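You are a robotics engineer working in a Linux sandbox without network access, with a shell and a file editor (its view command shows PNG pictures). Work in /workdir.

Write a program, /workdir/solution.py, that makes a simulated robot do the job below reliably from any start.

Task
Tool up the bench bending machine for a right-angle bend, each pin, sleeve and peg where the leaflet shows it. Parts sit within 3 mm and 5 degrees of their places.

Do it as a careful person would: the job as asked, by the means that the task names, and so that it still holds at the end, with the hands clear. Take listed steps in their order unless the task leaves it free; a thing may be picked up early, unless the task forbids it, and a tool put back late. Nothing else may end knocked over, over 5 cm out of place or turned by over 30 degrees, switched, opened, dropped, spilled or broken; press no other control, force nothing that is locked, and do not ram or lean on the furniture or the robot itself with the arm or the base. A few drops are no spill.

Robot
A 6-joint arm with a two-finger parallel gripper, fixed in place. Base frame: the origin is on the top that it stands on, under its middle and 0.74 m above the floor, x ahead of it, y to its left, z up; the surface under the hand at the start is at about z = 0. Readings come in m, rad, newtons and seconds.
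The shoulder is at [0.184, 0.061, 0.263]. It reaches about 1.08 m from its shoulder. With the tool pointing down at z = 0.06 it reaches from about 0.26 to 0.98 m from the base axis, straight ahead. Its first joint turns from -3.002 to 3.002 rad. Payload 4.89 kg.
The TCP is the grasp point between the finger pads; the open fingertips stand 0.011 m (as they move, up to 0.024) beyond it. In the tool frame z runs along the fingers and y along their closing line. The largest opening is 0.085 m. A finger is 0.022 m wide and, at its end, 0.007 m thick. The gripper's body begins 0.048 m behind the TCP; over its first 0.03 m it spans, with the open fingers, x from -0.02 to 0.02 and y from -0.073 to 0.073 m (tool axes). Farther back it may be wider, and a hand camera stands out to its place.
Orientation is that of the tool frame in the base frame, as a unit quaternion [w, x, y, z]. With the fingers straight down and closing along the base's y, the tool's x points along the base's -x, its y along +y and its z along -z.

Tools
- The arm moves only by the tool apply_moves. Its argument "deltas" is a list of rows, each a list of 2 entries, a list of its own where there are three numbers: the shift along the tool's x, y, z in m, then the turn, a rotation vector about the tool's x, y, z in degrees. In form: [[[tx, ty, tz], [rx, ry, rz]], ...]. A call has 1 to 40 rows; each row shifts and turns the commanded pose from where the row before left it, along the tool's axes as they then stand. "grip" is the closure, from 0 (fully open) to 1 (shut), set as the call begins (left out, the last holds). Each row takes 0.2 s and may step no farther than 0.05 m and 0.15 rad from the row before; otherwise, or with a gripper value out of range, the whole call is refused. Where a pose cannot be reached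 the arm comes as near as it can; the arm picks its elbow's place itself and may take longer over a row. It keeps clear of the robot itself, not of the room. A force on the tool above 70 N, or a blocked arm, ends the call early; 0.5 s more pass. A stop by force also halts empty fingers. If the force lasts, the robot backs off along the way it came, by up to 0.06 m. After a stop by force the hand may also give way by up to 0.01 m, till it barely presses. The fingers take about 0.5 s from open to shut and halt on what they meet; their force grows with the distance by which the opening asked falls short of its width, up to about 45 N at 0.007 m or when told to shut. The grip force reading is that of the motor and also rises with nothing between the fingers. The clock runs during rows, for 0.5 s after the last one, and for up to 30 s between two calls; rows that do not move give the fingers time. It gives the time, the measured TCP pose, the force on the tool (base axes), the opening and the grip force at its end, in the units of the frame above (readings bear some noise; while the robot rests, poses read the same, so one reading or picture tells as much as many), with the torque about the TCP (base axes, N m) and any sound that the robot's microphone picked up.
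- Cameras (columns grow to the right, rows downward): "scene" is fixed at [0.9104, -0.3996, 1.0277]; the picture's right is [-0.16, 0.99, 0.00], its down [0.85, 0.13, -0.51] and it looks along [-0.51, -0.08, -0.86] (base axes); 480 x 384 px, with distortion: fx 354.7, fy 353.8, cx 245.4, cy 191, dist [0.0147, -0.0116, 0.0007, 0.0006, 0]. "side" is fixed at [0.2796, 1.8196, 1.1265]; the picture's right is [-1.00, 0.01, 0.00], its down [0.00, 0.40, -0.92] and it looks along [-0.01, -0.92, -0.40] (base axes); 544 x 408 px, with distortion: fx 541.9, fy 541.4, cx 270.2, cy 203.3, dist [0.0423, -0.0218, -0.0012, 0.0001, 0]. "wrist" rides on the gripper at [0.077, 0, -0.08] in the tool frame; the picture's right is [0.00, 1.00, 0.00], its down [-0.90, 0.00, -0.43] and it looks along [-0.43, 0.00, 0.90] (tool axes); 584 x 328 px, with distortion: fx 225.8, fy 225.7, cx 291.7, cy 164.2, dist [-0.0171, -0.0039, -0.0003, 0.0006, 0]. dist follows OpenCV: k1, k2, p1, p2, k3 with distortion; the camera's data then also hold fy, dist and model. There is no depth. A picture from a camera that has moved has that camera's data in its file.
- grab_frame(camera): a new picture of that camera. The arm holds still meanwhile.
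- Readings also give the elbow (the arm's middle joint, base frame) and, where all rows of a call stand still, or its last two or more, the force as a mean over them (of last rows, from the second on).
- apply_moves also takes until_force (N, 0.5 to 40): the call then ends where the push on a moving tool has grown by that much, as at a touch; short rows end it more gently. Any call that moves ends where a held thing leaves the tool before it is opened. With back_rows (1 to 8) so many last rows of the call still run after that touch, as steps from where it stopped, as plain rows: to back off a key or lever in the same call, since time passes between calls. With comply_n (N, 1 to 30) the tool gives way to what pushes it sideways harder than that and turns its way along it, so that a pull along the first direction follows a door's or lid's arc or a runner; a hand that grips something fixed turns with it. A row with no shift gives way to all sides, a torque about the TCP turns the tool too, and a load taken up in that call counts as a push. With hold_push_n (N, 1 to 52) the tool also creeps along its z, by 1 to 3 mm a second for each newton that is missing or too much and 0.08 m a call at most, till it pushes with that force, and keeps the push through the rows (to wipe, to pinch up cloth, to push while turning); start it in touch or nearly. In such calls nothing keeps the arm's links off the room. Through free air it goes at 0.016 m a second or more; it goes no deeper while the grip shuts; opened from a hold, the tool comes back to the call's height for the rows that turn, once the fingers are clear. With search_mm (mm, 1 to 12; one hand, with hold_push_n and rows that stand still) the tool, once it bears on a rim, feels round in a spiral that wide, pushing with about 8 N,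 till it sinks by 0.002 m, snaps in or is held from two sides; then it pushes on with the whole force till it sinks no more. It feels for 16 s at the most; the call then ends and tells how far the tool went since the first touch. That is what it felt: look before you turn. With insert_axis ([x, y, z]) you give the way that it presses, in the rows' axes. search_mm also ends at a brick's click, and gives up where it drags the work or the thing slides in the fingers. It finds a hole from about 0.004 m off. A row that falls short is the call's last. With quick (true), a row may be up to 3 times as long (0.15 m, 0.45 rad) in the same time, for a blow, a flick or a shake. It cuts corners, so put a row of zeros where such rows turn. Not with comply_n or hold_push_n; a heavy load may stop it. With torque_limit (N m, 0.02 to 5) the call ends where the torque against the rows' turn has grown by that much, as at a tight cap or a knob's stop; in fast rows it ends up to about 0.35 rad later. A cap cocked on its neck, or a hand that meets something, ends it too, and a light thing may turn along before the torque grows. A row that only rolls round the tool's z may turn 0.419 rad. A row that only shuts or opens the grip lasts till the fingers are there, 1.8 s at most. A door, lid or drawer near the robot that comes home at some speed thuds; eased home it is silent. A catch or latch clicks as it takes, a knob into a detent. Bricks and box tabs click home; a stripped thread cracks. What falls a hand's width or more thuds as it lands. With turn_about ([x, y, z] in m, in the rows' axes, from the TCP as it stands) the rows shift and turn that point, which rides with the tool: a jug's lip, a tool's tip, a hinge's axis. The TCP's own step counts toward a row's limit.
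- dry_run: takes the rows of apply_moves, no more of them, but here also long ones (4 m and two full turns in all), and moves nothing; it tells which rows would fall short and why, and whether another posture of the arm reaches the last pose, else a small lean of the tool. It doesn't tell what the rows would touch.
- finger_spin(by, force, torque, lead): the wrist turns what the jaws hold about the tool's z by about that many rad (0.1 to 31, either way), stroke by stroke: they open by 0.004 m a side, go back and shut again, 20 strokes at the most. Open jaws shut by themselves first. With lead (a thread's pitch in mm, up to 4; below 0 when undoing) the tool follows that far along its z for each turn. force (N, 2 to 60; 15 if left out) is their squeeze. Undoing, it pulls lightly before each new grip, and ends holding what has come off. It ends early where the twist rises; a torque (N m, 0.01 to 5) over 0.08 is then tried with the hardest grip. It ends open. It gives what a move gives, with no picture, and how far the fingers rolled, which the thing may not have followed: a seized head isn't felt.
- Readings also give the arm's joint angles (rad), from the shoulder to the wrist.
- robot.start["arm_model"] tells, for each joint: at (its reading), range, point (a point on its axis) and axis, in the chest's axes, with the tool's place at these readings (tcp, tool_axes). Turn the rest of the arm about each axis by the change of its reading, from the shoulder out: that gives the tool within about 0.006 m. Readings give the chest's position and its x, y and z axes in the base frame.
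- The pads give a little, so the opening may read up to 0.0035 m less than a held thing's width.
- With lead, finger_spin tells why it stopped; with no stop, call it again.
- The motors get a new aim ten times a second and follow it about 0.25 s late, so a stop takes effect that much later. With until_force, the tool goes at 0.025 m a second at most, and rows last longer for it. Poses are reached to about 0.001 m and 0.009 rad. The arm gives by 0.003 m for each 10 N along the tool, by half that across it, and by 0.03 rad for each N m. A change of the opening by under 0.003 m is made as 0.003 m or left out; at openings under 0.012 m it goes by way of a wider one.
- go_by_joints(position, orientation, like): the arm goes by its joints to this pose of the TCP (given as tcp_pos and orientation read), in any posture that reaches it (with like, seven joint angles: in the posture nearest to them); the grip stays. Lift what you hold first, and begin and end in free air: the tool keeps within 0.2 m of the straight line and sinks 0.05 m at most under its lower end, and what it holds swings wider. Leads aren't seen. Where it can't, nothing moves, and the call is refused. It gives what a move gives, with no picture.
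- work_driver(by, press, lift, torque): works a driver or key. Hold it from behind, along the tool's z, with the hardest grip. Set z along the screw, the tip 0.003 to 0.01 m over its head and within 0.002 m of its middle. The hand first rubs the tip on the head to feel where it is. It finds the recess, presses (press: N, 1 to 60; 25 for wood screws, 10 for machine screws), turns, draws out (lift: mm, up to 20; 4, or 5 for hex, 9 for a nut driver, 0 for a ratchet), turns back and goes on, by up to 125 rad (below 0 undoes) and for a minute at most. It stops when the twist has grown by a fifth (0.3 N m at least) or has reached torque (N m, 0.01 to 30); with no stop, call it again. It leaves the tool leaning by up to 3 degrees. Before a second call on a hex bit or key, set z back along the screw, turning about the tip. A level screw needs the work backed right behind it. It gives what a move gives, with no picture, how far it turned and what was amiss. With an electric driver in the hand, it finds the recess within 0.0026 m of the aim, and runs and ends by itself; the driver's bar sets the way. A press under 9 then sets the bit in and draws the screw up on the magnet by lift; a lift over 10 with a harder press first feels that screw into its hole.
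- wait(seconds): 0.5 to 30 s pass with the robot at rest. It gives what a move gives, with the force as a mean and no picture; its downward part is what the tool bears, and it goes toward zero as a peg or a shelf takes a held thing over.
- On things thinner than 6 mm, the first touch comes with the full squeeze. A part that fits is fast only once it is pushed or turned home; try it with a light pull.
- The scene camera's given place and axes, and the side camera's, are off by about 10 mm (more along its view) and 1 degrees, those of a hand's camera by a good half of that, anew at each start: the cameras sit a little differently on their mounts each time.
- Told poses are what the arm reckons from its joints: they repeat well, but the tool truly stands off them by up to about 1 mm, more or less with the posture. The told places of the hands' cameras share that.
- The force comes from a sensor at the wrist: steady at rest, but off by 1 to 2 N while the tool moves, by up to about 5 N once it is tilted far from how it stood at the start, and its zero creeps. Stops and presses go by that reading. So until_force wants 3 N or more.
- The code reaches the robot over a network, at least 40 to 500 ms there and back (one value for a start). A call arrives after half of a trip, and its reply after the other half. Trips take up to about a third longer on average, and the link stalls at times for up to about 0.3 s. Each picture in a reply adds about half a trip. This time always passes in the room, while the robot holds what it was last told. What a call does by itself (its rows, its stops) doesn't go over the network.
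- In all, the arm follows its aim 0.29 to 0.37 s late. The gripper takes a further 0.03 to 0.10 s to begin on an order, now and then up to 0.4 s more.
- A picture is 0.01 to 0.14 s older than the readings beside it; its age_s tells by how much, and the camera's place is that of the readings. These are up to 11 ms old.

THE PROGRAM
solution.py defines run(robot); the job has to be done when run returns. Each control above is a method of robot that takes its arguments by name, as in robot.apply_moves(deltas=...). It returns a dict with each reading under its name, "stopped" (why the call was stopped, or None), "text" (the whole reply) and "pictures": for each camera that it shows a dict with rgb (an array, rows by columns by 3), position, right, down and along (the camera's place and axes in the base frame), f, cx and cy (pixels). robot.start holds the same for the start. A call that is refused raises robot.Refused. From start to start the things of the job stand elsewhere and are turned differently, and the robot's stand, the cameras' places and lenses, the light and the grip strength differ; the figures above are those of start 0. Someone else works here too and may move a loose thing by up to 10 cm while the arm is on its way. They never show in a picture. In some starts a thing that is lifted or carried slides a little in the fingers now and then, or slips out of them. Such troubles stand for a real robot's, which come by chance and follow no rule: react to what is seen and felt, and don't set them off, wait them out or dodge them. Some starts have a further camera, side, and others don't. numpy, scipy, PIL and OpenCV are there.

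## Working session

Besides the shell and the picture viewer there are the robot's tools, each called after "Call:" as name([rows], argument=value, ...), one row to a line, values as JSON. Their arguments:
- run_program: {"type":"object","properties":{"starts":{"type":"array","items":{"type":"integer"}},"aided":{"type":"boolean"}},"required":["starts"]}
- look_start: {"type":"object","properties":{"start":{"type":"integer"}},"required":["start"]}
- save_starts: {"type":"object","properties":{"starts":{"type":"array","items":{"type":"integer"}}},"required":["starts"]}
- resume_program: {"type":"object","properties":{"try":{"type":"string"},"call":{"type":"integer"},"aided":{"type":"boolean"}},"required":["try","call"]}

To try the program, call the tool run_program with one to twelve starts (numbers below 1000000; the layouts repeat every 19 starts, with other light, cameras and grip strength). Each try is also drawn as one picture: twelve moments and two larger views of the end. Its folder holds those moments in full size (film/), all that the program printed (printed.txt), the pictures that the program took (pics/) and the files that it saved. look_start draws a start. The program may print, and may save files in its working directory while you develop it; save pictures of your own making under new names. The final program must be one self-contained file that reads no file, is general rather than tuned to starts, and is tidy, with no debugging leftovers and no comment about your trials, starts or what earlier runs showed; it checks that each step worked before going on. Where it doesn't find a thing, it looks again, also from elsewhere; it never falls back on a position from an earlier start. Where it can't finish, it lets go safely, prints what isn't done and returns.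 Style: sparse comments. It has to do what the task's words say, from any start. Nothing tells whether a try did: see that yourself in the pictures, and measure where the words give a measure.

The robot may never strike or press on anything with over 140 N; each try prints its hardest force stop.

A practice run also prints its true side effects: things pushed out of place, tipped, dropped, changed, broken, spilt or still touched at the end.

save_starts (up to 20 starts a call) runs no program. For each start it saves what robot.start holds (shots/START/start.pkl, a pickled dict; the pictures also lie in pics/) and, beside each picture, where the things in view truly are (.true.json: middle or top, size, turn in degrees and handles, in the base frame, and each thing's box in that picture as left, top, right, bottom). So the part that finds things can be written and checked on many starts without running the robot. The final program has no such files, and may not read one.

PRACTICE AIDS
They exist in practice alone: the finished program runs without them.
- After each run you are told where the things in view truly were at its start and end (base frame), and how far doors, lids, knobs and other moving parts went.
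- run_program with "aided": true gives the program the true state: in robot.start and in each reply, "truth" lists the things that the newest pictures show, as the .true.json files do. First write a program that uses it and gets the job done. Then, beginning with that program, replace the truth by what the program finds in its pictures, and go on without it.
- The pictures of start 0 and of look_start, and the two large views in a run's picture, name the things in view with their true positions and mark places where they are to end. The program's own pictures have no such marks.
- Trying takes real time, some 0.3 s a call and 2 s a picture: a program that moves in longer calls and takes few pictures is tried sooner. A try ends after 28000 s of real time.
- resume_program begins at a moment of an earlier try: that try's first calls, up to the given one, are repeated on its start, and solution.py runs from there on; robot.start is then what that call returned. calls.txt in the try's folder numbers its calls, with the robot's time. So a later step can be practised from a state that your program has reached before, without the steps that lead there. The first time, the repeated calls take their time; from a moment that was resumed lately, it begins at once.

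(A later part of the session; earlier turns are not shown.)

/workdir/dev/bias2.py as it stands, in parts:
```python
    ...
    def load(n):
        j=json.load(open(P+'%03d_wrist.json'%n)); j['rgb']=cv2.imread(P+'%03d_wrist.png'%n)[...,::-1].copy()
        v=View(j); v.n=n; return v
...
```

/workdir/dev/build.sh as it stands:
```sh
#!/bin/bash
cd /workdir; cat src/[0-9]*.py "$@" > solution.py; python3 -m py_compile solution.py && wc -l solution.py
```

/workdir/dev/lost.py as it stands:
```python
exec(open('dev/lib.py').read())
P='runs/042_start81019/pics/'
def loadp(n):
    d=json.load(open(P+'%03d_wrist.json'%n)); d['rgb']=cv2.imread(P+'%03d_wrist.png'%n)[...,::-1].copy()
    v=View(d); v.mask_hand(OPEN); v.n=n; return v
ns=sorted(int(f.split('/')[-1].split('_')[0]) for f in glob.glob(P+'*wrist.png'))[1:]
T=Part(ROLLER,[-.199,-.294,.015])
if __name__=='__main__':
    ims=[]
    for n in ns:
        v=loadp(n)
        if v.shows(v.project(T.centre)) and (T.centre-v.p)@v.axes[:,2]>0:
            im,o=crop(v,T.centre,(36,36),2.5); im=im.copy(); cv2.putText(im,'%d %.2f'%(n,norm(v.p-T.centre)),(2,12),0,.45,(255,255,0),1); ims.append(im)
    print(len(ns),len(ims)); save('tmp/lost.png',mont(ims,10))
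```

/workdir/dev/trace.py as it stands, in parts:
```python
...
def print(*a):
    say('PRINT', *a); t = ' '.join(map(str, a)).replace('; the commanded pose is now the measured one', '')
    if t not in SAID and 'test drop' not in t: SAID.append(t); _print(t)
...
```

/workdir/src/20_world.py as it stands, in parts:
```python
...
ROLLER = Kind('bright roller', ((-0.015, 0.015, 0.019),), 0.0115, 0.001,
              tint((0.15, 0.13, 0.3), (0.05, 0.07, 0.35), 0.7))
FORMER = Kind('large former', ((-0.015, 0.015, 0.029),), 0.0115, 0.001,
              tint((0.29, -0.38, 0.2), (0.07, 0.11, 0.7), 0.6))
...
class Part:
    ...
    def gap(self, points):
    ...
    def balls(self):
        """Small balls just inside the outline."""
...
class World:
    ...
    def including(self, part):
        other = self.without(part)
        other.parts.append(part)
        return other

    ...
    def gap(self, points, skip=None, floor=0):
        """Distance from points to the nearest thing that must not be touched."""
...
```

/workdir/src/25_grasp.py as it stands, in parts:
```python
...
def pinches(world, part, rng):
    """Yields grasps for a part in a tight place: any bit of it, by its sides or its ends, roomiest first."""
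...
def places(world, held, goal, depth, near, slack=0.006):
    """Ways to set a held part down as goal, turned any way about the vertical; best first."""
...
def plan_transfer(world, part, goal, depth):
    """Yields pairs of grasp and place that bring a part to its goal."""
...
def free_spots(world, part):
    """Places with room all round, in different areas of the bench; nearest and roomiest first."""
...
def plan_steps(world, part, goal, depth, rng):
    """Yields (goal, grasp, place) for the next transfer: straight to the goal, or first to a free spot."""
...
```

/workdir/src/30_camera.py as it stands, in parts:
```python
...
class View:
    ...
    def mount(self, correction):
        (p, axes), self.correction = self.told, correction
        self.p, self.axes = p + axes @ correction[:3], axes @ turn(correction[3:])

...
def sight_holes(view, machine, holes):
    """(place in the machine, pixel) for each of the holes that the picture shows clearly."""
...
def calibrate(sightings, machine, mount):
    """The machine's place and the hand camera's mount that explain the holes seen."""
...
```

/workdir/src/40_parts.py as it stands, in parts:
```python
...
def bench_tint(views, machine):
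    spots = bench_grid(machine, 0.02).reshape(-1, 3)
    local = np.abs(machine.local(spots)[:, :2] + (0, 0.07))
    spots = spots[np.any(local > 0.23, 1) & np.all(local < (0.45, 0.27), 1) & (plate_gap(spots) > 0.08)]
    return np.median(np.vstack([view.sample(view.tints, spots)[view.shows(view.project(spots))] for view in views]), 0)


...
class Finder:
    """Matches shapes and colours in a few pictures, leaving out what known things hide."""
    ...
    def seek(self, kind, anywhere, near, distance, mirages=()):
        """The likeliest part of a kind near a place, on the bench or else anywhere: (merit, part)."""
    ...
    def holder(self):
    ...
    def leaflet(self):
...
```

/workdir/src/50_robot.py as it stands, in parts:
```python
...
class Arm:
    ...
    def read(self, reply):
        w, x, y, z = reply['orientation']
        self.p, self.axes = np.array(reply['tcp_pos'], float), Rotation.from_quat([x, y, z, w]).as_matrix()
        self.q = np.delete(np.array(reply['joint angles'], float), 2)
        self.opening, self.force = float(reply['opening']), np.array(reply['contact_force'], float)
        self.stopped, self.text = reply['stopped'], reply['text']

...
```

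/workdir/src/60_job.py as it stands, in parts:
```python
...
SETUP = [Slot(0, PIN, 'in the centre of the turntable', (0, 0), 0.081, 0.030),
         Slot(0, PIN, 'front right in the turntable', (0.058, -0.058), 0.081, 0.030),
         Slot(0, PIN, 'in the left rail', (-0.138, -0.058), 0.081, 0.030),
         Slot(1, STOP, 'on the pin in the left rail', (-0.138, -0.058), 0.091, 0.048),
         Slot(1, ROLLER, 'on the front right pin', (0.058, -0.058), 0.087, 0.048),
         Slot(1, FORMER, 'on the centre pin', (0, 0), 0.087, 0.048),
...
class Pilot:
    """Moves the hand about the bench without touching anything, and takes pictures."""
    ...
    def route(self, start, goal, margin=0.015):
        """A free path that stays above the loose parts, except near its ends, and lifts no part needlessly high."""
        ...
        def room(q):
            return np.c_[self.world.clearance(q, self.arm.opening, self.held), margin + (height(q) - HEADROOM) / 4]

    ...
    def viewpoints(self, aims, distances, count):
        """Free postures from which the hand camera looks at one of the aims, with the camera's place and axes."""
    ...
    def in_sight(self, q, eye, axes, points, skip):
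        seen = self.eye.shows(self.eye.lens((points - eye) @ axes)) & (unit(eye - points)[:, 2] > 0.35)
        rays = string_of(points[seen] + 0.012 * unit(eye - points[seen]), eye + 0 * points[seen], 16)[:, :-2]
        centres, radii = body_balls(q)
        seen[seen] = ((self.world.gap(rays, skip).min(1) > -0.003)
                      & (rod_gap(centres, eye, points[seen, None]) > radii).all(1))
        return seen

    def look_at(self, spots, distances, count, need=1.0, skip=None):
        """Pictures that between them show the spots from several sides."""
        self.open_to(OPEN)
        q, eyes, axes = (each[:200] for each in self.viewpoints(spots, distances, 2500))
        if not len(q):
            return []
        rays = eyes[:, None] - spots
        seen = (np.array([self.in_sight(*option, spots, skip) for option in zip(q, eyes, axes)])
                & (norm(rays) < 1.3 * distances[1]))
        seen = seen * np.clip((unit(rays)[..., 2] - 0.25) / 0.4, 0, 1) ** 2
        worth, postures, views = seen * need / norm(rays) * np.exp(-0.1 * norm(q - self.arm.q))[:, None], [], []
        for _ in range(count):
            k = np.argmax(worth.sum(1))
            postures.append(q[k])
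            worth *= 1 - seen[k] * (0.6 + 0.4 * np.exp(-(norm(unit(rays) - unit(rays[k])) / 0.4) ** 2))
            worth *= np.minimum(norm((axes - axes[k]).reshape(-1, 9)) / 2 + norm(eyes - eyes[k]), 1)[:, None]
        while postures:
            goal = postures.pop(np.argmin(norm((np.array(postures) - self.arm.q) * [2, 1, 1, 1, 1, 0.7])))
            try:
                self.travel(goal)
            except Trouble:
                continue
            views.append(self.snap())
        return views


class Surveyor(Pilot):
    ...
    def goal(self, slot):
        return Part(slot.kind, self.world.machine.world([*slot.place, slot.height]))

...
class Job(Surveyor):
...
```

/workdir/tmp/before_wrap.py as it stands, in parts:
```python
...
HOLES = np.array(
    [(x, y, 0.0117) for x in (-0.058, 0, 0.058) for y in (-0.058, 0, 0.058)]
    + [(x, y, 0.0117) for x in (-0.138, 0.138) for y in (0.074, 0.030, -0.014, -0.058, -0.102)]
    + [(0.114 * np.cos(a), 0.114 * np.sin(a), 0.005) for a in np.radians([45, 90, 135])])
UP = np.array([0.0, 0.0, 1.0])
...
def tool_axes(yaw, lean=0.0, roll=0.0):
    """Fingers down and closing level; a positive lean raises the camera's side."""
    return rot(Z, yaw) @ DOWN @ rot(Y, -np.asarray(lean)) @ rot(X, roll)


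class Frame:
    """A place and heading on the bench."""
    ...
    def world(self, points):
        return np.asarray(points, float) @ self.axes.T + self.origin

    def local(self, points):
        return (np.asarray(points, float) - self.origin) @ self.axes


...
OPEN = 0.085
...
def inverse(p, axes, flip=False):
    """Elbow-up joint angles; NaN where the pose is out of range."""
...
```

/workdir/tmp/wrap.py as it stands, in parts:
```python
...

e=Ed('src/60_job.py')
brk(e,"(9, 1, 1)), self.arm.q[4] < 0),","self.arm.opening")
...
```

View /workdir/tmp/lost.png

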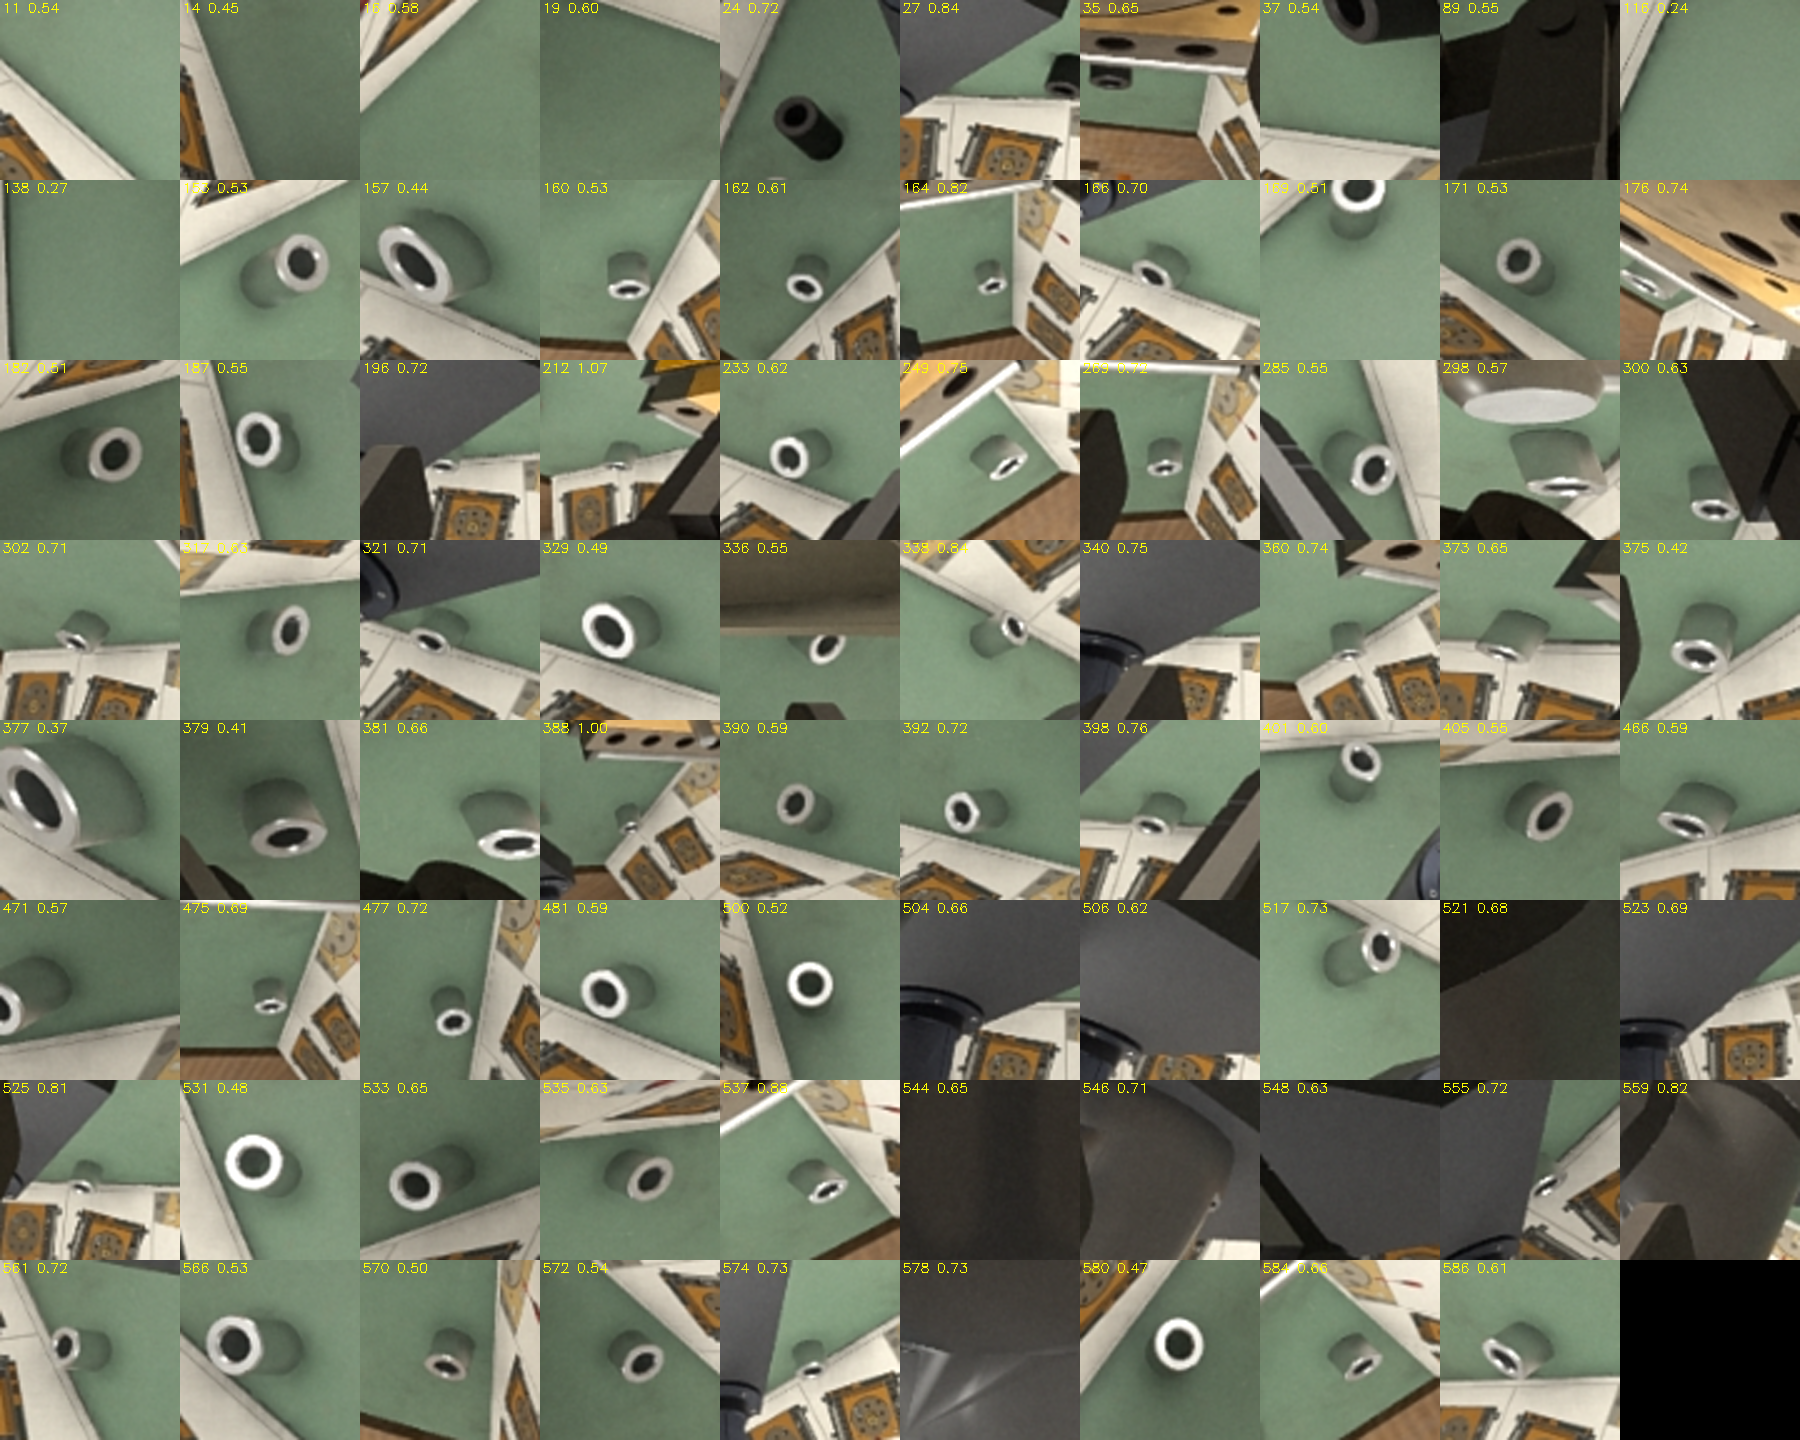

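View /workdir/runs/042_start81019/film.png

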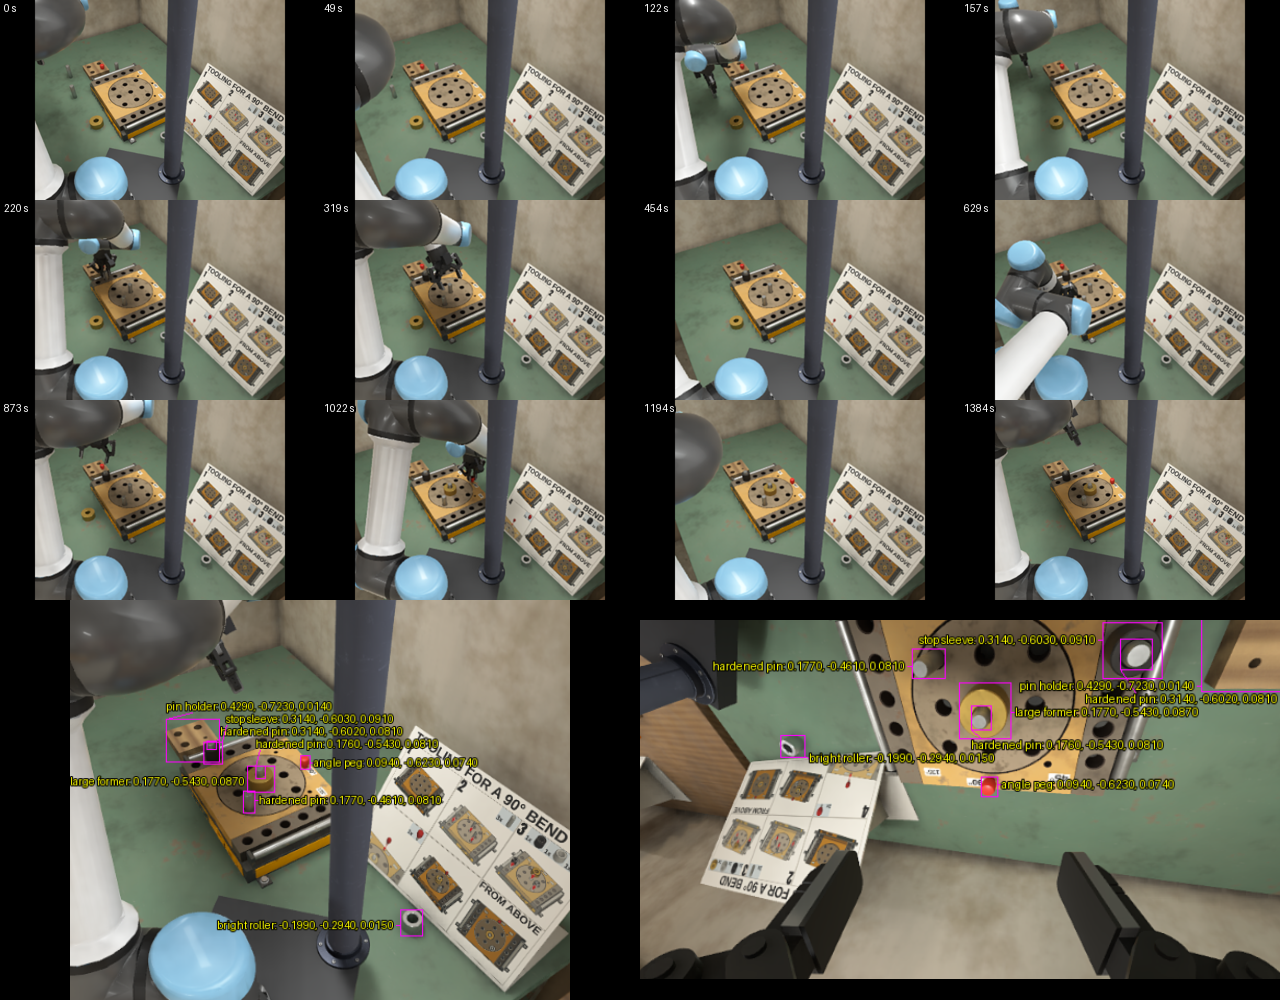

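```bash
cd /workdir && cat > dev/lost2.py <<'E'
__name__='x'; exec(open('dev/lost.py').read())
from types import SimpleNamespace as NS
v=loadp(ns[0]); m=Frame(.1765,-.543,np.radians(134.3)); mount=np.zeros(6); S=[]
sv=[loadp(n) for n in ns[:15]]
for v in sv:
    v.mount(mount); f=sight_holes(v,m,HOLES)
    if len(f)>=4: S.append((v,*map(np.array,zip(*f)))); m,mount=calibrate(S,m,mount)
for v in sv: v.mount(mount)
bench=bench_tint(sv[1:12],m); w=World(m)
_,w.leaflet=Finder(sv[1:12],w,bench).leaflet(); _,w.holder=Finder(sv[1:12],w,bench).holder(); w.ceiling=0
G=lambda sl: Part(sl.kind,w.machine.world([*sl.place,sl.height]))
w.parts=[G(s) for s in SETUP[:4]]+[Part(FORMER,[.284,-.38,.015])]
print(m.origin,m.yaw,w.leaflet.origin,w.leaflet.yaw,'leaflet local',w.leaflet.local(T.centre))
pickle.dump(((*m.origin[:2],m.yaw),(*w.leaflet.origin[:2],w.leaflet.yaw),mount,bench),open('tmp/lost.pkl','wb'))
for g in ([n for n in ns if 153<=n<=162],[n for n in ns if 164<=n<=187]):
    vs=[loadp(n) for n in g]
    for v in vs: v.mount(mount)
    me,p=Finder(vs,w,bench).seek(ROLLER,False,np.array([0,-.4,.1]),.9); print(g,me,p and (p.centre,p.axis))
J=Pilot.__new__(Pilot); J.world=w; J.held=None; J.rng=np.random.default_rng(0); J.eye=sv[0]
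w.parts.append(T)
for flip in (1,-1):
    J.arm=NS(q=np.array([0,0,0,0,flip,0.]),opening=OPEN)
    for d in ((.17,.27),(.27,.37),(.37,.5)):
        q,e,a=J.viewpoints(T.centre[None],d,2500); print(flip,d,len(q),sum(J.in_sight(*o,T.centre[None],T)[0] for o in zip(q,e,a)))
t=time.time(); print([(s[0].centre,s[1].cost,s[1].entry) for s in itertools.islice(plan_steps(w,T,G(SETUP[4]),.048,J.rng),3)],time.time()-t)
E
OMP_NUM_THREADS=1 python3 dev/lost2.py; cat dev/anywhere.py; cat dev/cover.py
```

```text
[ 0.1759 -0.5431  0.    ] 2.346484753167824 [-0.2104 -0.3299  0.    ] 2.448581981757903 leaflet local [ 0.0142 -0.0349  0.015 ]
[153, 155, 157, 160, 162] 0.41310109409936296 (array([-0.1981, -0.2934,  0.015 ]), array([0., 0., 1.]))
[164, 166, 169, 171, 173, 176, 178, 180, 182, 185, 187] 0.4328294199867066 (array([-0.1985, -0.2938,  0.015 ]), array([0., 0., 1.]))
1 (0.17, 0.27) 0 0
1 (0.27, 0.37) 12 12
1 (0.37, 0.5) 76 76
-1 (0.17, 0.27) 0 0
-1 (0.27, 0.37) 13 13
-1 (0.37, 0.5) 36 36
[] 15.466181755065918
exec(open('/workdir/dev/lib.py').read())
W=pickle.load(open('tmp/worlds.pkl','rb'))
def case(n):
    rng=np.random.default_rng(n)
    while True:
        s=rng.integers(19); w=true_world(Frame(*W[s][0]),W[s][1]); G=lambda sl: Part(sl.kind,w.machine.world([*sl.place,sl.height]))
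        if not w.leaflet or not w.holder or len(w.parts)!=7: continue
        k=rng.integers(7); slot=SETUP[k]
        for sl in SETUP[:k+1]:
            old=[p for p in w.parts if p.kind is sl.kind and p.centre[2]<.06][0]; w.parts.remove(old)
            if sl is not slot: w.parts.append(G(sl))
        goal=G(slot); up=rng.random()<.35
        c=old.centre+(goal.centre-old.centre)*rng.random()+rng.normal(0,.05 if up else .14,3); a=rng.uniform(0,6.28)
        l=w.machine.local(c)[:2]
        if (l<np.array(BENCH[0])+.02).any() or (l>np.array(BENCH[1])-.02).any() or plate_gap(c*[1,1,0]+.08*UP)<0: continue
        p=Part(slot.kind,c,-UP if up else [np.cos(a),np.sin(a),0]); h=float(w.height(c)); h=0 if h<.003 else TOP if abs(h-TOP)<.003 else None
        if h is None: continue
        p.centre[2]=h+(p.half if up else p.radius); b=p.balls(); b[:,2]+=.004
        if (w.gap(b[:,:3],None,-1)-b[:,3]).min()>.003: w.parts.append(p); return s,w,p,goal,slot
if __name__=='__main__':
    from collections import Counter; C=Counter()
    for n in eval(sys.argv[1]):
        s,w,p,goal,slot=case(n); rng=np.random.default_rng(0); res=''; t=time.time(); p0=fmt(p); l=w.machine.local(p.centre); tries=1
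        for it in range(6):
            st=list(itertools.islice(plan_steps(w,p,goal,slot.depth,rng),1+tries)); tries=0
            if not st:
                res+='x'
                if res.count('x')>1: break
                continue
            st=st[-1]
            if st[0] is goal: res+='G'; break
            res+='u' if st[0].upright() else 'l'; w.parts.remove(p); p=st[0]; w.parts.append(p)
        C[res]+=1
        if res[-1]!='G' or len(res)>3: print(n,s,res,p0,(l*1000).round(),'%.0fs'%(time.time()-t),flush=True)
    print(sorted(C.items()))
exec(open('/workdir/dev/lib.py').read())
import os
if not os.path.exists('tmp/worlds.pkl'):
    W={}
    for s in range(19):
        V,M,T,d=load('tmp/sv%d.pkl'%s); W[s]=(d['machine'],T)
    pickle.dump(W,open('tmp/worlds.pkl','wb'))
W=pickle.load(open('tmp/worlds.pkl','rb'))
def case(n):
    rng=np.random.default_rng(n)
    while True:
        s=rng.integers(19); w=true_world(Frame(*W[s][0]),W[s][1])
        if not w.leaflet or not w.holder or len(w.parts)!=7: continue
        k=rng.integers(7); slot=SETUP[k]; G=lambda sl: Part(sl.kind,w.machine.world([*sl.place,sl.height]))
        for sl in SETUP[:k+1]:
            old=[p for p in w.parts if p.kind is sl.kind and p.centre[2]<.06][0]; w.parts.remove(old)
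            if sl is not slot: w.parts.append(G(sl))
        goal=G(slot); c=old.centre+(goal.centre-old.centre)*rng.random()+rng.normal(0,.03,3); a=rng.uniform(0,6.28); d=np.array([np.cos(a),np.sin(a),0])
        up=slot.kind.bore and rng.random()<.4
        p=Part(slot.kind,c,UP if up else np.cross(d,UP)); p.centre[2]=p.half if up else p.radius
        w.leaflet_margin=0
        def gap(p):
            b=p.balls(); return (w.gap(b[:,:3],None,-1)-b[:,3]).min()-.001
        if gap(p)<0.002: continue
        run=0
        while gap(p)>0.0003 and run<(.1 if up or slot.kind is PEG else .3): g=min(gap(p),.02); p.centre+=d*g; run+=g
        if gap(p)>0.0003: continue
        if not up and rng.random()<.5:
            for _ in range(60):
                o=[Part(p.kind,p.centre+.0004*np.cross(UP,p.axis),rot(Z,t)@p.axis) for t in (.03,-.03)]; o=max(o,key=gap)
                if gap(o)<0: break
                p=o
                while 0.003>gap(p)>.0003: p.centre+=np.cross(UP,p.axis)*.0003
        w.leaflet_margin=.009; w.parts.append(p)
        b=p.balls()[:,:3]; what=min([(np.min(f(b)),n) for f,n in ((w.machine_gap,'machine'),(w.holder_gap,'holder'),(w.leaflet_gap,'leaflet'),(plate_gap,'plate'),(lambda b:.012,'other'))])[1]
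        return s,w,p,goal,slot,what
if __name__=='__main__':
    from collections import Counter; C=Counter()
    for n in eval(sys.argv[1]):
        s,w,p,goal,slot,what=case(n); rng=np.random.default_rng(0); res='direct'; t=time.time(); p0=fmt(p)
        for it in range(3):
            st=next(plan_steps(w,p,goal,slot.depth,rng),None)
            if not st: res='stuck'; continue
            if st[0] is goal: break
            res='via%d'%it; w.parts.remove(p); p=st[0]; w.parts.append(p)
        else: res='FAIL'+res
        C[what,res]+=1
        if res not in('direct','via0'): print(n,s,what,res,p0,(w.machine.local(p.centre)*1000).round(),'%.0fs'%(time.time()-t),flush=True)
    print(sorted(C.items()))
```

```bash
cd /workdir && cat > dev/lost3.py <<'E'
__name__='x'; exec(open('dev/lost.py').read())
from types import SimpleNamespace as NS
M,L,mount,bench=pickle.load(open('tmp/lost.pkl','rb'))
w=World(Frame(*M)); w.leaflet=Frame(*L); w.ceiling=0; w.holder=Frame(.429,-.723,np.radians(134))
G=lambda sl: Part(sl.kind,w.machine.world([*sl.place,sl.height]))
w.parts=[G(s) for s in SETUP[:4]]+[Part(FORMER,[.284,-.38,.015])]
J=Pilot.__new__(Pilot); J.held=None; J.rng=rng=np.random.default_rng(0); J.eye=loadp(ns[0]); J.arm=NS(q=np.array([0,0,0,0,1,0.]),opening=OPEN)
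if sys.argv[1]=='map':
  for y in (-.25,-.275,-.30,-.325):
    row=''
    for x in np.arange(-.275,-.09,.025):
        p=Part(ROLLER,[x,y,.015]); b=p.balls()
        if (w.gap(b[:,:3],None,-1)-b[:,3]).min()<-.009: row+='     .   '; continue
        J.world=ww=w.including(p)
        nv=len(J.viewpoints(p.centre[None],(.17,.27),2500)[0])
        d=next(plan_transfer(ww,p,G(SETUP[4]),.048),None)
        g=d[1] if d else next(pinches(ww,p,rng),None)
        row+=' %2d %s%4.1f'%(min(nv,99),'D' if d else 'p' if g else '-',g.entry[0] if g else 0)
    print(y,row,flush=True)
E
OMP_NUM_THREADS=1 python3 dev/lost3.py map
```

```text
-0.25   0 - 0.0  0 - 0.0  0 - 0.0  0 - 0.0  0 - 0.0  0 p-1.9  0 p-1.9  3 p-1.9
-0.275      .        .     0 - 0.0  0 p-1.9  0 p-1.8  1 D-1.7  7 D-1.8 17 D-1.9
-0.3      .        .        .     0 p-1.9  0 p-1.9  3 D-1.7 15 D-1.8 32 D-1.8
-0.325      .        .        .        .     3 p-1.9  8 D-1.7 28 D-1.9 39 D-1.7
```

```bash
cd /workdir && cat >> dev/lost3.py <<'E'
else:
    ww=w.including(T); rest=w
    for k in range(3):
        P=list(pinches(ww,T,rng))
        for g in P:
            ax=g.way[0][1]; print(k,'cost %.2f'%g.cost,'lean %d'%np.degrees(np.arcsin(ax[2,0])),'roll %d'%np.degrees(np.arcsin(ax[2,1])),g.entry.round(2),g.held.centre,g.held.axis,g.width)
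            print('   places',[len(places(rest,g.held,Part(ROLLER,s+.015*UP),0,g.entry)) for s in free_spots(ww,T)])
            J.world=ww; J.arm.opening=g.width; J.held=None
            home=inverse(np.array([.25,-.45,.3]),tool_axes(0.),g.entry[4]<0)
            if not np.isnan(home[0]): print('   route',J.route(home,g.entry) is not None)
        print(k,[(s[0].centre,s[0].axis,s[1].cost) for s in itertools.islice(plan_steps(ww,T,G(SETUP[4]),.048,rng),1)])
E
OMP_NUM_THREADS=1 python3 dev/lost3.py one
```

```text
0 [(array([-0.0481, -0.3147,  0.015 ]), array([0., 0., 1.]), np.float64(-0.6800470380089116))]
1 []
2 []
```

```bash
cd /workdir && python3 - <<'E'
def sub(f,a,b):
    s=open(f).read(); assert s.count(a)==1,(f,a,s.count(a)); open(f,'w').write(s.replace(a,b))
sub('src/60_job.py','''        """Pictures that between them show the spots from several sides."""
''','''        """Pictures that between them show the spots from several sides; from farther off if there is no room."""
''')
sub('src/60_job.py','''2500))
        if not len(q):
''','''2500))
        if len(q) < 2 * count and distances[1] < 0.45:
            return self.look_at(spots, np.add(distances, 0.06), count, need, skip)
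        if not len(q):
''')
E
cat > dev/x9.py <<'E'


# ==== development only: resume with the first parts seated
_survey = Job.survey
def survey(self):
    self.world.parts = [self.goal(slot) for slot in SETUP[:4]]
    seated = list(self.world.parts)
    _survey(self)
    for part, slot in zip(seated, SETUP): part.centre = self.goal(slot).centre
Job.survey = survey
E
dev/build.sh dev/trace.py dev/x9.py
python3 - <<'E'
import glob
d='/workdir/runs/042_start81019/'
ns=sorted(int(f.split('/')[-1].split('_')[0]) for f in glob.glob(d+'pics/*wrist.png'))[1:]
L=[l.strip() for l in open(d+'calls.txt') if 'grab' in l]
print([(n,l) for n,l in zip(ns,L) if 135<n<160])
E
```

```text
2019 solution.py
[(138, '113 276.1 s grab_frame'), (153, '126 306.3 s grab_frame'), (155, '128 310.5 s grab_frame'), (157, '130 314.8 s grab_frame')]
```

Call:
resume_program(try="042_start81019", call=126)

```text
start 81019: the program ran to its end; ended at 767 s after 170 calls; force stops 0; side effects: none; picture: runs/043_start81019/film.png
truly, at the start (base frame, m): hardened pin middle [0.541, -0.649, 0.039], turned -84.0 degrees; large former middle [0.284, -0.38, 0.015], turned 37.0 degrees; hardened pin middle [0.452, -0.516, 0.039], turned 7.0 degrees; bright roller middle [-0.021, -0.369, 0.015], turned -135.0 degrees; hardened pin middle [0.31, -0.726, 0.039], turned -103.0 degrees; stop sleeve middle [-0.078, -0.327, 0.019], turned -48.0 degrees; angle peg middle [0.391, -0.724, 0.03], turned 134.0 degrees; pin holder middle [0.429, -0.723, 0.014], turned 134.0 degrees
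truly, at the end (base frame, m): hardened pin middle [0.177, -0.461, 0.081], turned -115.0 degrees; large former middle [0.176, -0.544, 0.087], turned 18.0 degrees; hardened pin middle [0.176, -0.543, 0.081], turned -18.0 degrees; bright roller middle [0.176, -0.461, 0.087], turned -65.0 degrees; hardened pin middle [0.314, -0.602, 0.081], turned -106.0 degrees; stop sleeve middle [0.314, -0.603, 0.091], turned 15.0 degrees; angle peg middle [0.095, -0.624, 0.074], turned 105.0 degrees; pin holder middle [0.429, -0.723, 0.014], turned 135.0 degrees
The bright roller on the front right pin: it slipped out of the fingers
The bright roller on the front right pin: something is in the way of the fingers
cpu 64 views 46 machine F[ 175.9 -543.2] 134.5
```

```bash
cd /workdir && dev/build.sh && grep -E "examine ->|lower|press_home|PRINT|put\(|pick\(|advance\(" $(ls -d runs/*start81019 | tail -1)/log.txt | cut -c1-170
```

```text
1904 solution.py
 242 advance(bright roller on the front right pin, 0)
 285  pick(roller@[-198.3 -293.4   15. ] ax[0. 0. 1.], cost -0.3 lean 57 F) !! Trouble('it slipped out of the fingers')
 285 advance(bright roller on the front right pin, 0) !! Trouble('it slipped out of the fingers')
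 285 PRINT The bright roller on the front right pin: it slipped out of the fingers
 310  examine -> roller@[-177.7 -319.3   15. ] ax[0. 0. 1.] 
 310 advance(bright roller on the front right pin, 1)
 350  pick(roller@[-178.3 -319.1   15. ] ax[0. 0. 1.], cost -1.2 lean 52 ) !! Trouble('something is in the way of the fingers')
 359 advance(bright roller on the front right pin, 1) !! Trouble('something is in the way of the fingers')
 359 PRINT The bright roller on the front right pin: something is in the way of the fingers
 380  examine -> roller@[-107.7 -307.7   15. ] ax[0. 0. 1.] 
 380 advance(bright roller on the front right pin, 2)
 405  pick(roller@[-107.4 -307.6   15. ] ax[0. 0. 1.], cost 1.7 lean 45 F) -> None p[ -25.  -318.2  110.6] o0.0376
 405  put(roller@[ 176.9 -461.1   87. ] ax[0. 0. 1.], cost 0.6 lean 45 F, 0.048)
 416   lower(cost 0.5 lean 45 F, 0.048) -> True off [-0.8 -0.1 -0.2] f[ 0. -1.  2.]
 419 advance(large former on the centre pin, 0)
 438  pick(former@[ 283.4 -380.1   15. ] ax[0. 0. 1.], cost 0.0 lean 0 ) -> None p[ 283.2 -380.2  101.8] o0.0580
 438  put(former@[ 176.  -543.3   87. ] ax[0. 0. 1.], cost 0.1 lean 0 , 0.048)
 453   lower(cost 0.0 lean 0 , 0.048) -> True off [-0.1  0.1 -1.3] f[-0. -1. -4.]
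 456 advance(angle peg in the 90 degree hole, 0)
 469  pick(le peg@[ 390.6 -724.    30. ] ax[0. 0. 1.], cost 0.0 lean 0 ) -> None p[ 390.2 -724.6  126.1] o0.0216
 469  put(le peg@[  94.8 -623.    74. ] ax[0. 0. 1.], cost 0.1 lean 0 , 0.022)
 503   lower(cost 0.0 lean 0 , 0.022) -> True off [ 1.  -0.9 -2.3] f[ 2.  5. 27.]
 520  press_home(le peg@[  94.7 -623.    74. ] ax[-0.  0.  1.]) -> -0.0005273 p[  95.4 -620.   140.8] o0.0000
 534 PRINT cpu 64 views 46 machine F[ 175.9 -543.2] 134.5
```

```bash
cd /workdir && dev/build.sh && cp solution.py tmp/final_v5.py && md5sum solution.py && awk 'length>120' solution.py
```

```text
1904 solution.py
9bea23a44ca8b4ec8b77ff69508183c2  solution.py
```

Call:
run_program(starts=[103001,103002,103003,103004,103005,103006,103007,103008,103009,103010])

```text
start 103001: the program ran to its end; ended at 661 s after 274 calls; force stops 0; side effects: none; picture: runs/044_start103001/film.png
truly, at the start (base frame, m): hardened pin middle [0.737, -0.611, 0.039], turned 162.0 degrees; large former middle [-0.031, -0.365, 0.015], turned 155.0 degrees; hardened pin middle [0.576, -0.491, 0.039], turned 1.0 degrees; bright roller middle [0.406, -0.279, 0.015], turned -57.0 degrees; hardened pin middle [0.533, -0.712, 0.043], turned 147.0 degrees; stop sleeve middle [0.109, -0.424, 0.019], turned -55.0 degrees; angle peg middle [0.49, -0.684, 0.03], turned 147.0 degrees
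truly, at the end (base frame, m): hardened pin middle [0.308, -0.514, 0.081], turned 127.0 degrees; large former middle [0.308, -0.514, 0.087], turned -172.0 degrees; hardened pin middle [0.457, -0.533, 0.081], turned -14.0 degrees; bright roller middle [0.287, -0.435, 0.087], turned -77.0 degrees; hardened pin middle [0.288, -0.435, 0.081], turned 135.0 degrees; stop sleeve middle [0.456, -0.534, 0.091], turned -135.0 degrees; angle peg middle [0.252, -0.612, 0.074], turned 126.0 degrees; pin holder middle [0.526, -0.675, 0.014], turned 147.0 degrees
The pin in the left rail: it slipped out of the fingers
The stop sleeve on the pin in the left rail: stopped on the way: stopped in row 4: the held thing left the tool; the commanded pose is now the measured one

start 103002: the program ran to its end; ended at 383 s after 178 calls; force stops 0; side effects: none; picture: runs/044_start103002/film.png
truly, at the start (base frame, m): hardened pin middle [0.541, -0.649, 0.039], turned -84.0 degrees; large former middle [0.284, -0.38, 0.015], turned 37.0 degrees; hardened pin middle [0.452, -0.516, 0.039], turned 7.0 degrees; bright roller middle [-0.021, -0.369, 0.015], turned -135.0 degrees; hardened pin middle [0.31, -0.726, 0.039], turned -103.0 degrees; stop sleeve middle [-0.078, -0.327, 0.019], turned -48.0 degrees; angle peg middle [0.391, -0.724, 0.03], turned 134.0 degrees
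truly, at the end (base frame, m): hardened pin middle [0.177, -0.462, 0.081], turned -109.0 degrees; large former middle [0.176, -0.543, 0.087], turned 22.0 degrees; hardened pin middle [0.176, -0.544, 0.081], turned -18.0 degrees; bright roller middle [0.177, -0.462, 0.087], turned -95.0 degrees; hardened pin middle [0.314, -0.601, 0.081], turned -106.0 degrees; stop sleeve middle [0.314, -0.601, 0.091], turned 12.0 degrees; angle peg middle [0.094, -0.624, 0.074], turned 107.0 degrees; pin holder middle [0.429, -0.723, 0.014], turned 134.0 degrees

start 103003: the program ran to its end; ended at 625 s after 258 calls; force stops 0; side effects: none; picture: runs/044_start103003/film.png
truly, at the start (base frame, m): hardened pin middle [0.522, -0.615, 0.039], turned 104.0 degrees; large former middle [0.009, -0.285, 0.015], turned -67.0 degrees; hardened pin middle [0.406, -0.697, 0.043], turned 131.0 degrees; bright roller middle [0.197, -0.271, 0.015], turned -96.0 degrees; hardened pin middle [0.503, -0.682, 0.039], turned -118.0 degrees; stop sleeve middle [0.001, -0.394, 0.019], turned -143.0 degrees; angle peg middle [0.306, -0.685, 0.024], turned -180.0 degrees
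truly, at the end (base frame, m): hardened pin middle [0.192, -0.427, 0.081], turned 75.0 degrees; large former middle [0.191, -0.51, 0.087], turned -17.0 degrees; hardened pin middle [0.33, -0.566, 0.081], turned 129.0 degrees; bright roller middle [0.191, -0.427, 0.087], turned -95.0 degrees; hardened pin middle [0.191, -0.509, 0.081], turned -138.0 degrees; stop sleeve middle [0.33, -0.567, 0.091], turned -29.0 degrees; angle peg middle [0.11, -0.59, 0.074], turned -139.0 degrees; pin holder middle [0.402, -0.735, 0.014], turned 131.0 degrees
The large former on the centre pin: it slipped out of the fingers

start 103004: the program ran to its end; ended at 402 s after 175 calls; force stops 0; side effects: none; picture: runs/044_start103004/film.png
truly, at the start (base frame, m): hardened pin middle [0.478, -0.712, 0.039], turned 42.0 degrees; large former middle [-0.132, -0.297, 0.015], turned -39.0 degrees; hardened pin middle [0.464, -0.596, 0.039], turned -103.0 degrees; bright roller middle [0.106, -0.234, 0.015], turned -132.0 degrees; hardened pin middle [0.471, -0.643, 0.039], turned 142.0 degrees; stop sleeve middle [-0.08, -0.371, 0.019], turned 89.0 degrees; angle peg middle [0.393, -0.53, 0.024], turned -25.0 degrees; pin holder middle [0.373, -0.74, 0.014], turned 127.0 degrees
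truly, at the end (base frame, m): hardened pin middle [0.147, -0.527, 0.081], turned 21.0 degrees; large former middle [0.147, -0.528, 0.087], turned 34.0 degrees; hardened pin middle [0.276, -0.604, 0.081], turned -123.0 degrees; bright roller middle [0.159, -0.446, 0.087], turned -107.0 degrees; hardened pin middle [0.16, -0.446, 0.081], turned 114.0 degrees; stop sleeve middle [0.276, -0.604, 0.091], turned 155.0 degrees; angle peg middle [0.056, -0.596, 0.074], turned -57.0 degrees; pin holder middle [0.373, -0.74, 0.014], turned 127.0 degrees

start 103005: the program ran to its end; ended at 524 s after 219 calls; force stops 0; side effects: none; picture: runs/044_start103005/film.png
truly, at the start (base frame, m): hardened pin middle [0.496, -0.531, 0.039], turned -68.0 degrees; large former middle [-0.072, -0.34, 0.015], turned 10.0 degrees; hardened pin middle [0.422, -0.424, 0.039], turned 159.0 degrees; bright roller middle [0.229, -0.346, 0.015], turned -112.0 degrees; hardened pin middle [0.403, -0.776, 0.039], turned -126.0 degrees; stop sleeve middle [-0.146, -0.264, 0.019], turned 145.0 degrees; angle peg middle [0.238, -0.748, 0.03], turned 140.0 degrees
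truly, at the end (base frame, m): hardened pin middle [0.105, -0.425, 0.081], turned -113.0 degrees; large former middle [0.101, -0.507, 0.087], turned 55.0 degrees; hardened pin middle [0.1, -0.507, 0.081], turned 121.0 degrees; bright roller middle [0.105, -0.424, 0.087], turned -135.0 degrees; hardened pin middle [0.235, -0.572, 0.081], turned -159.0 degrees; stop sleeve middle [0.235, -0.573, 0.091], turned -147.0 degrees; angle peg middle [0.014, -0.583, 0.074], turned -46.0 degrees; leaflet middle [-0.278, -0.423, 0.133], turned 120.0 degrees; pin holder middle [0.276, -0.743, 0.014], turned 140.0 degrees
The pin front right in the turntable: it slipped out of the fingers

start 103006: the program ran to its end; ended at 473 s after 214 calls; force stops 0; side effects: none; picture: runs/044_start103006/film.png
truly, at the start (base frame, m): hardened pin middle [0.417, -0.656, 0.039], turned 60.0 degrees; large former middle [-0.148, -0.3, 0.015], turned 64.0 degrees; hardened pin middle [0.442, -0.603, 0.039], turned 14.0 degrees; bright roller middle [0.238, -0.457, 0.015], turned 31.0 degrees; hardened pin middle [0.208, -0.91, 0.039], turned -102.0 degrees; stop sleeve middle [-0.04, -0.393, 0.019], turned -10.0 degrees; angle peg middle [0.171, -0.871, 0.024], turned 163.0 degrees; leaflet middle [-0.315, -0.45, 0.133], turned 118.0 degrees
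truly, at the end (base frame, m): hardened pin middle [0.096, -0.533, 0.081], turned 35.0 degrees; large former middle [0.081, -0.613, 0.087], turned 144.0 degrees; hardened pin middle [0.081, -0.614, 0.081], turned -21.0 degrees; bright roller middle [0.096, -0.533, 0.087], turned 20.0 degrees; hardened pin middle [0.207, -0.694, 0.081], turned -100.0 degrees; stop sleeve middle [0.207, -0.694, 0.091], turned 44.0 degrees; angle peg middle [-0.013, -0.679, 0.074], turned 147.0 degrees; pin holder middle [0.3, -0.833, 0.014], turned 125.0 degrees
The pin front right in the turntable: it slipped out of the fingers

start 103007: the program ran to its end; ended at 481 s after 221 calls; force stops 0; side effects: none; picture: runs/044_start103007/film.png
truly, at the start (base frame, m): hardened pin middle [0.539, -0.465, 0.039], turned -113.0 degrees; large former middle [0.097, -0.29, 0.015], turned 150.0 degrees; hardened pin middle [0.562, -0.604, 0.043], turned 146.0 degrees; bright roller middle [-0.023, -0.24, 0.015], turned 74.0 degrees; hardened pin middle [0.665, -0.739, 0.039], turned 112.0 degrees; stop sleeve middle [0.006, -0.44, 0.019], turned -20.0 degrees; angle peg middle [0.465, -0.762, 0.024], turned -164.0 degrees; leaflet middle [-0.156, -0.562, 0.133], turned 145.0 degrees
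truly, at the end (base frame, m): hardened pin middle [0.267, -0.438, 0.081], turned -143.0 degrees; large former middle [0.283, -0.519, 0.087], turned -168.0 degrees; hardened pin middle [0.43, -0.547, 0.081], turned 136.0 degrees; bright roller middle [0.266, -0.438, 0.087], turned 116.0 degrees; hardened pin middle [0.283, -0.519, 0.081], turned 85.0 degrees; stop sleeve middle [0.43, -0.547, 0.091], turned 45.0 degrees; angle peg middle [0.22, -0.614, 0.074], turned 175.0 degrees; leaflet middle [-0.156, -0.562, 0.133], turned 145.0 degrees
The bright roller on the front right pin: it slipped out of the fingers

start 103008: the program ran to its end; ended at 400 s after 183 calls; force stops 0; side effects: none; picture: runs/044_start103008/film.png
truly, at the start (base frame, m): hardened pin middle [0.583, -0.701, 0.039], turned 40.0 degrees; large former middle [-0.009, -0.323, 0.015], turned -123.0 degrees; hardened pin middle [0.48, -0.46, 0.039], turned 18.0 degrees; bright roller middle [0.282, -0.262, 0.015], turned -152.0 degrees; hardened pin middle [0.435, -0.758, 0.039], turned 110.0 degrees; stop sleeve middle [-0.129, -0.381, 0.019], turned -10.0 degrees; angle peg middle [0.501, -0.558, 0.024], turned 56.0 degrees
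truly, at the end (base frame, m): hardened pin middle [0.183, -0.506, 0.081], turned 15.0 degrees; large former middle [0.183, -0.506, 0.087], turned -75.0 degrees; hardened pin middle [0.175, -0.425, 0.081], turned -17.0 degrees; bright roller middle [0.175, -0.425, 0.087], turned -172.0 degrees; hardened pin middle [0.326, -0.549, 0.081], turned 111.0 degrees; stop sleeve middle [0.327, -0.549, 0.091], turned 45.0 degrees; angle peg middle [0.11, -0.594, 0.074], turned 20.0 degrees; pin holder middle [0.454, -0.657, 0.014], turned 141.0 degrees

start 103009: the program ran to its end; ended at 612 s after 241 calls; force stops 0; side effects: none; picture: runs/044_start103009/film.png
truly, at the start (base frame, m): hardened pin middle [0.664, 0.126, 0.039], turned 35.0 degrees; large former middle [0.49, 0.107, 0.015], turned -164.0 degrees; hardened pin middle [0.668, 0.05, 0.01], turned 5.0 degrees; bright roller middle [0.243, -0.199, 0.015], turned 118.0 degrees; hardened pin middle [0.738, -0.191, 0.039], turned 49.0 degrees; stop sleeve middle [0.11, -0.23, 0.019], turned -59.0 degrees; angle peg middle [0.708, -0.093, 0.024], turned 82.0 degrees; pin holder middle [0.773, -0.034, 0.014], turned -172.0 degrees
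truly, at the end (base frame, m): hardened pin middle [0.412, -0.078, 0.081], turned 5.0 degrees; large former middle [0.477, -0.128, 0.087], turned 165.0 degrees; hardened pin middle [0.607, -0.053, 0.081], turned -21.0 degrees; bright roller middle [0.412, -0.079, 0.087], turned 164.0 degrees; hardened pin middle [0.477, -0.128, 0.081], turned 39.0 degrees; stop sleeve middle [0.607, -0.053, 0.091], turned -51.0 degrees; angle peg middle [0.492, -0.242, 0.074], turned -106.0 degrees; pin holder middle [0.773, -0.034, 0.014], turned -172.0 degrees

start 103010: the program ran to its end; ended at 403 s after 191 calls; force stops 0; side effects: none; picture: runs/044_start103010/film.png
truly, at the start (base frame, m): hardened pin middle [0.506, -0.512, 0.039], turned -132.0 degrees; large former middle [0.067, -0.323, 0.015], turned -18.0 degrees; hardened pin middle [0.457, -0.629, 0.043], turned 154.0 degrees; bright roller middle [0.408, -0.307, 0.015], turned 158.0 degrees; hardened pin middle [0.574, -0.623, 0.039], turned -45.0 degrees; stop sleeve middle [-0.062, -0.344, 0.019], turned 139.0 degrees; angle peg middle [0.404, -0.7, 0.03], turned 49.0 degrees; leaflet middle [-0.244, -0.451, 0.133], turned 135.0 degrees
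truly, at the end (base frame, m): hardened pin middle [0.387, -0.549, 0.081], turned -142.0 degrees; large former middle [0.244, -0.506, 0.087], turned 27.0 degrees; hardened pin middle [0.236, -0.424, 0.081], turned 139.0 degrees; bright roller middle [0.236, -0.424, 0.087], turned 132.0 degrees; hardened pin middle [0.244, -0.506, 0.081], turned -65.0 degrees; stop sleeve middle [0.387, -0.549, 0.091], turned -148.0 degrees; angle peg middle [0.17, -0.594, 0.074], turned 26.0 degrees; pin holder middle [0.468, -0.665, 0.014], turned 154.0 degrees
```

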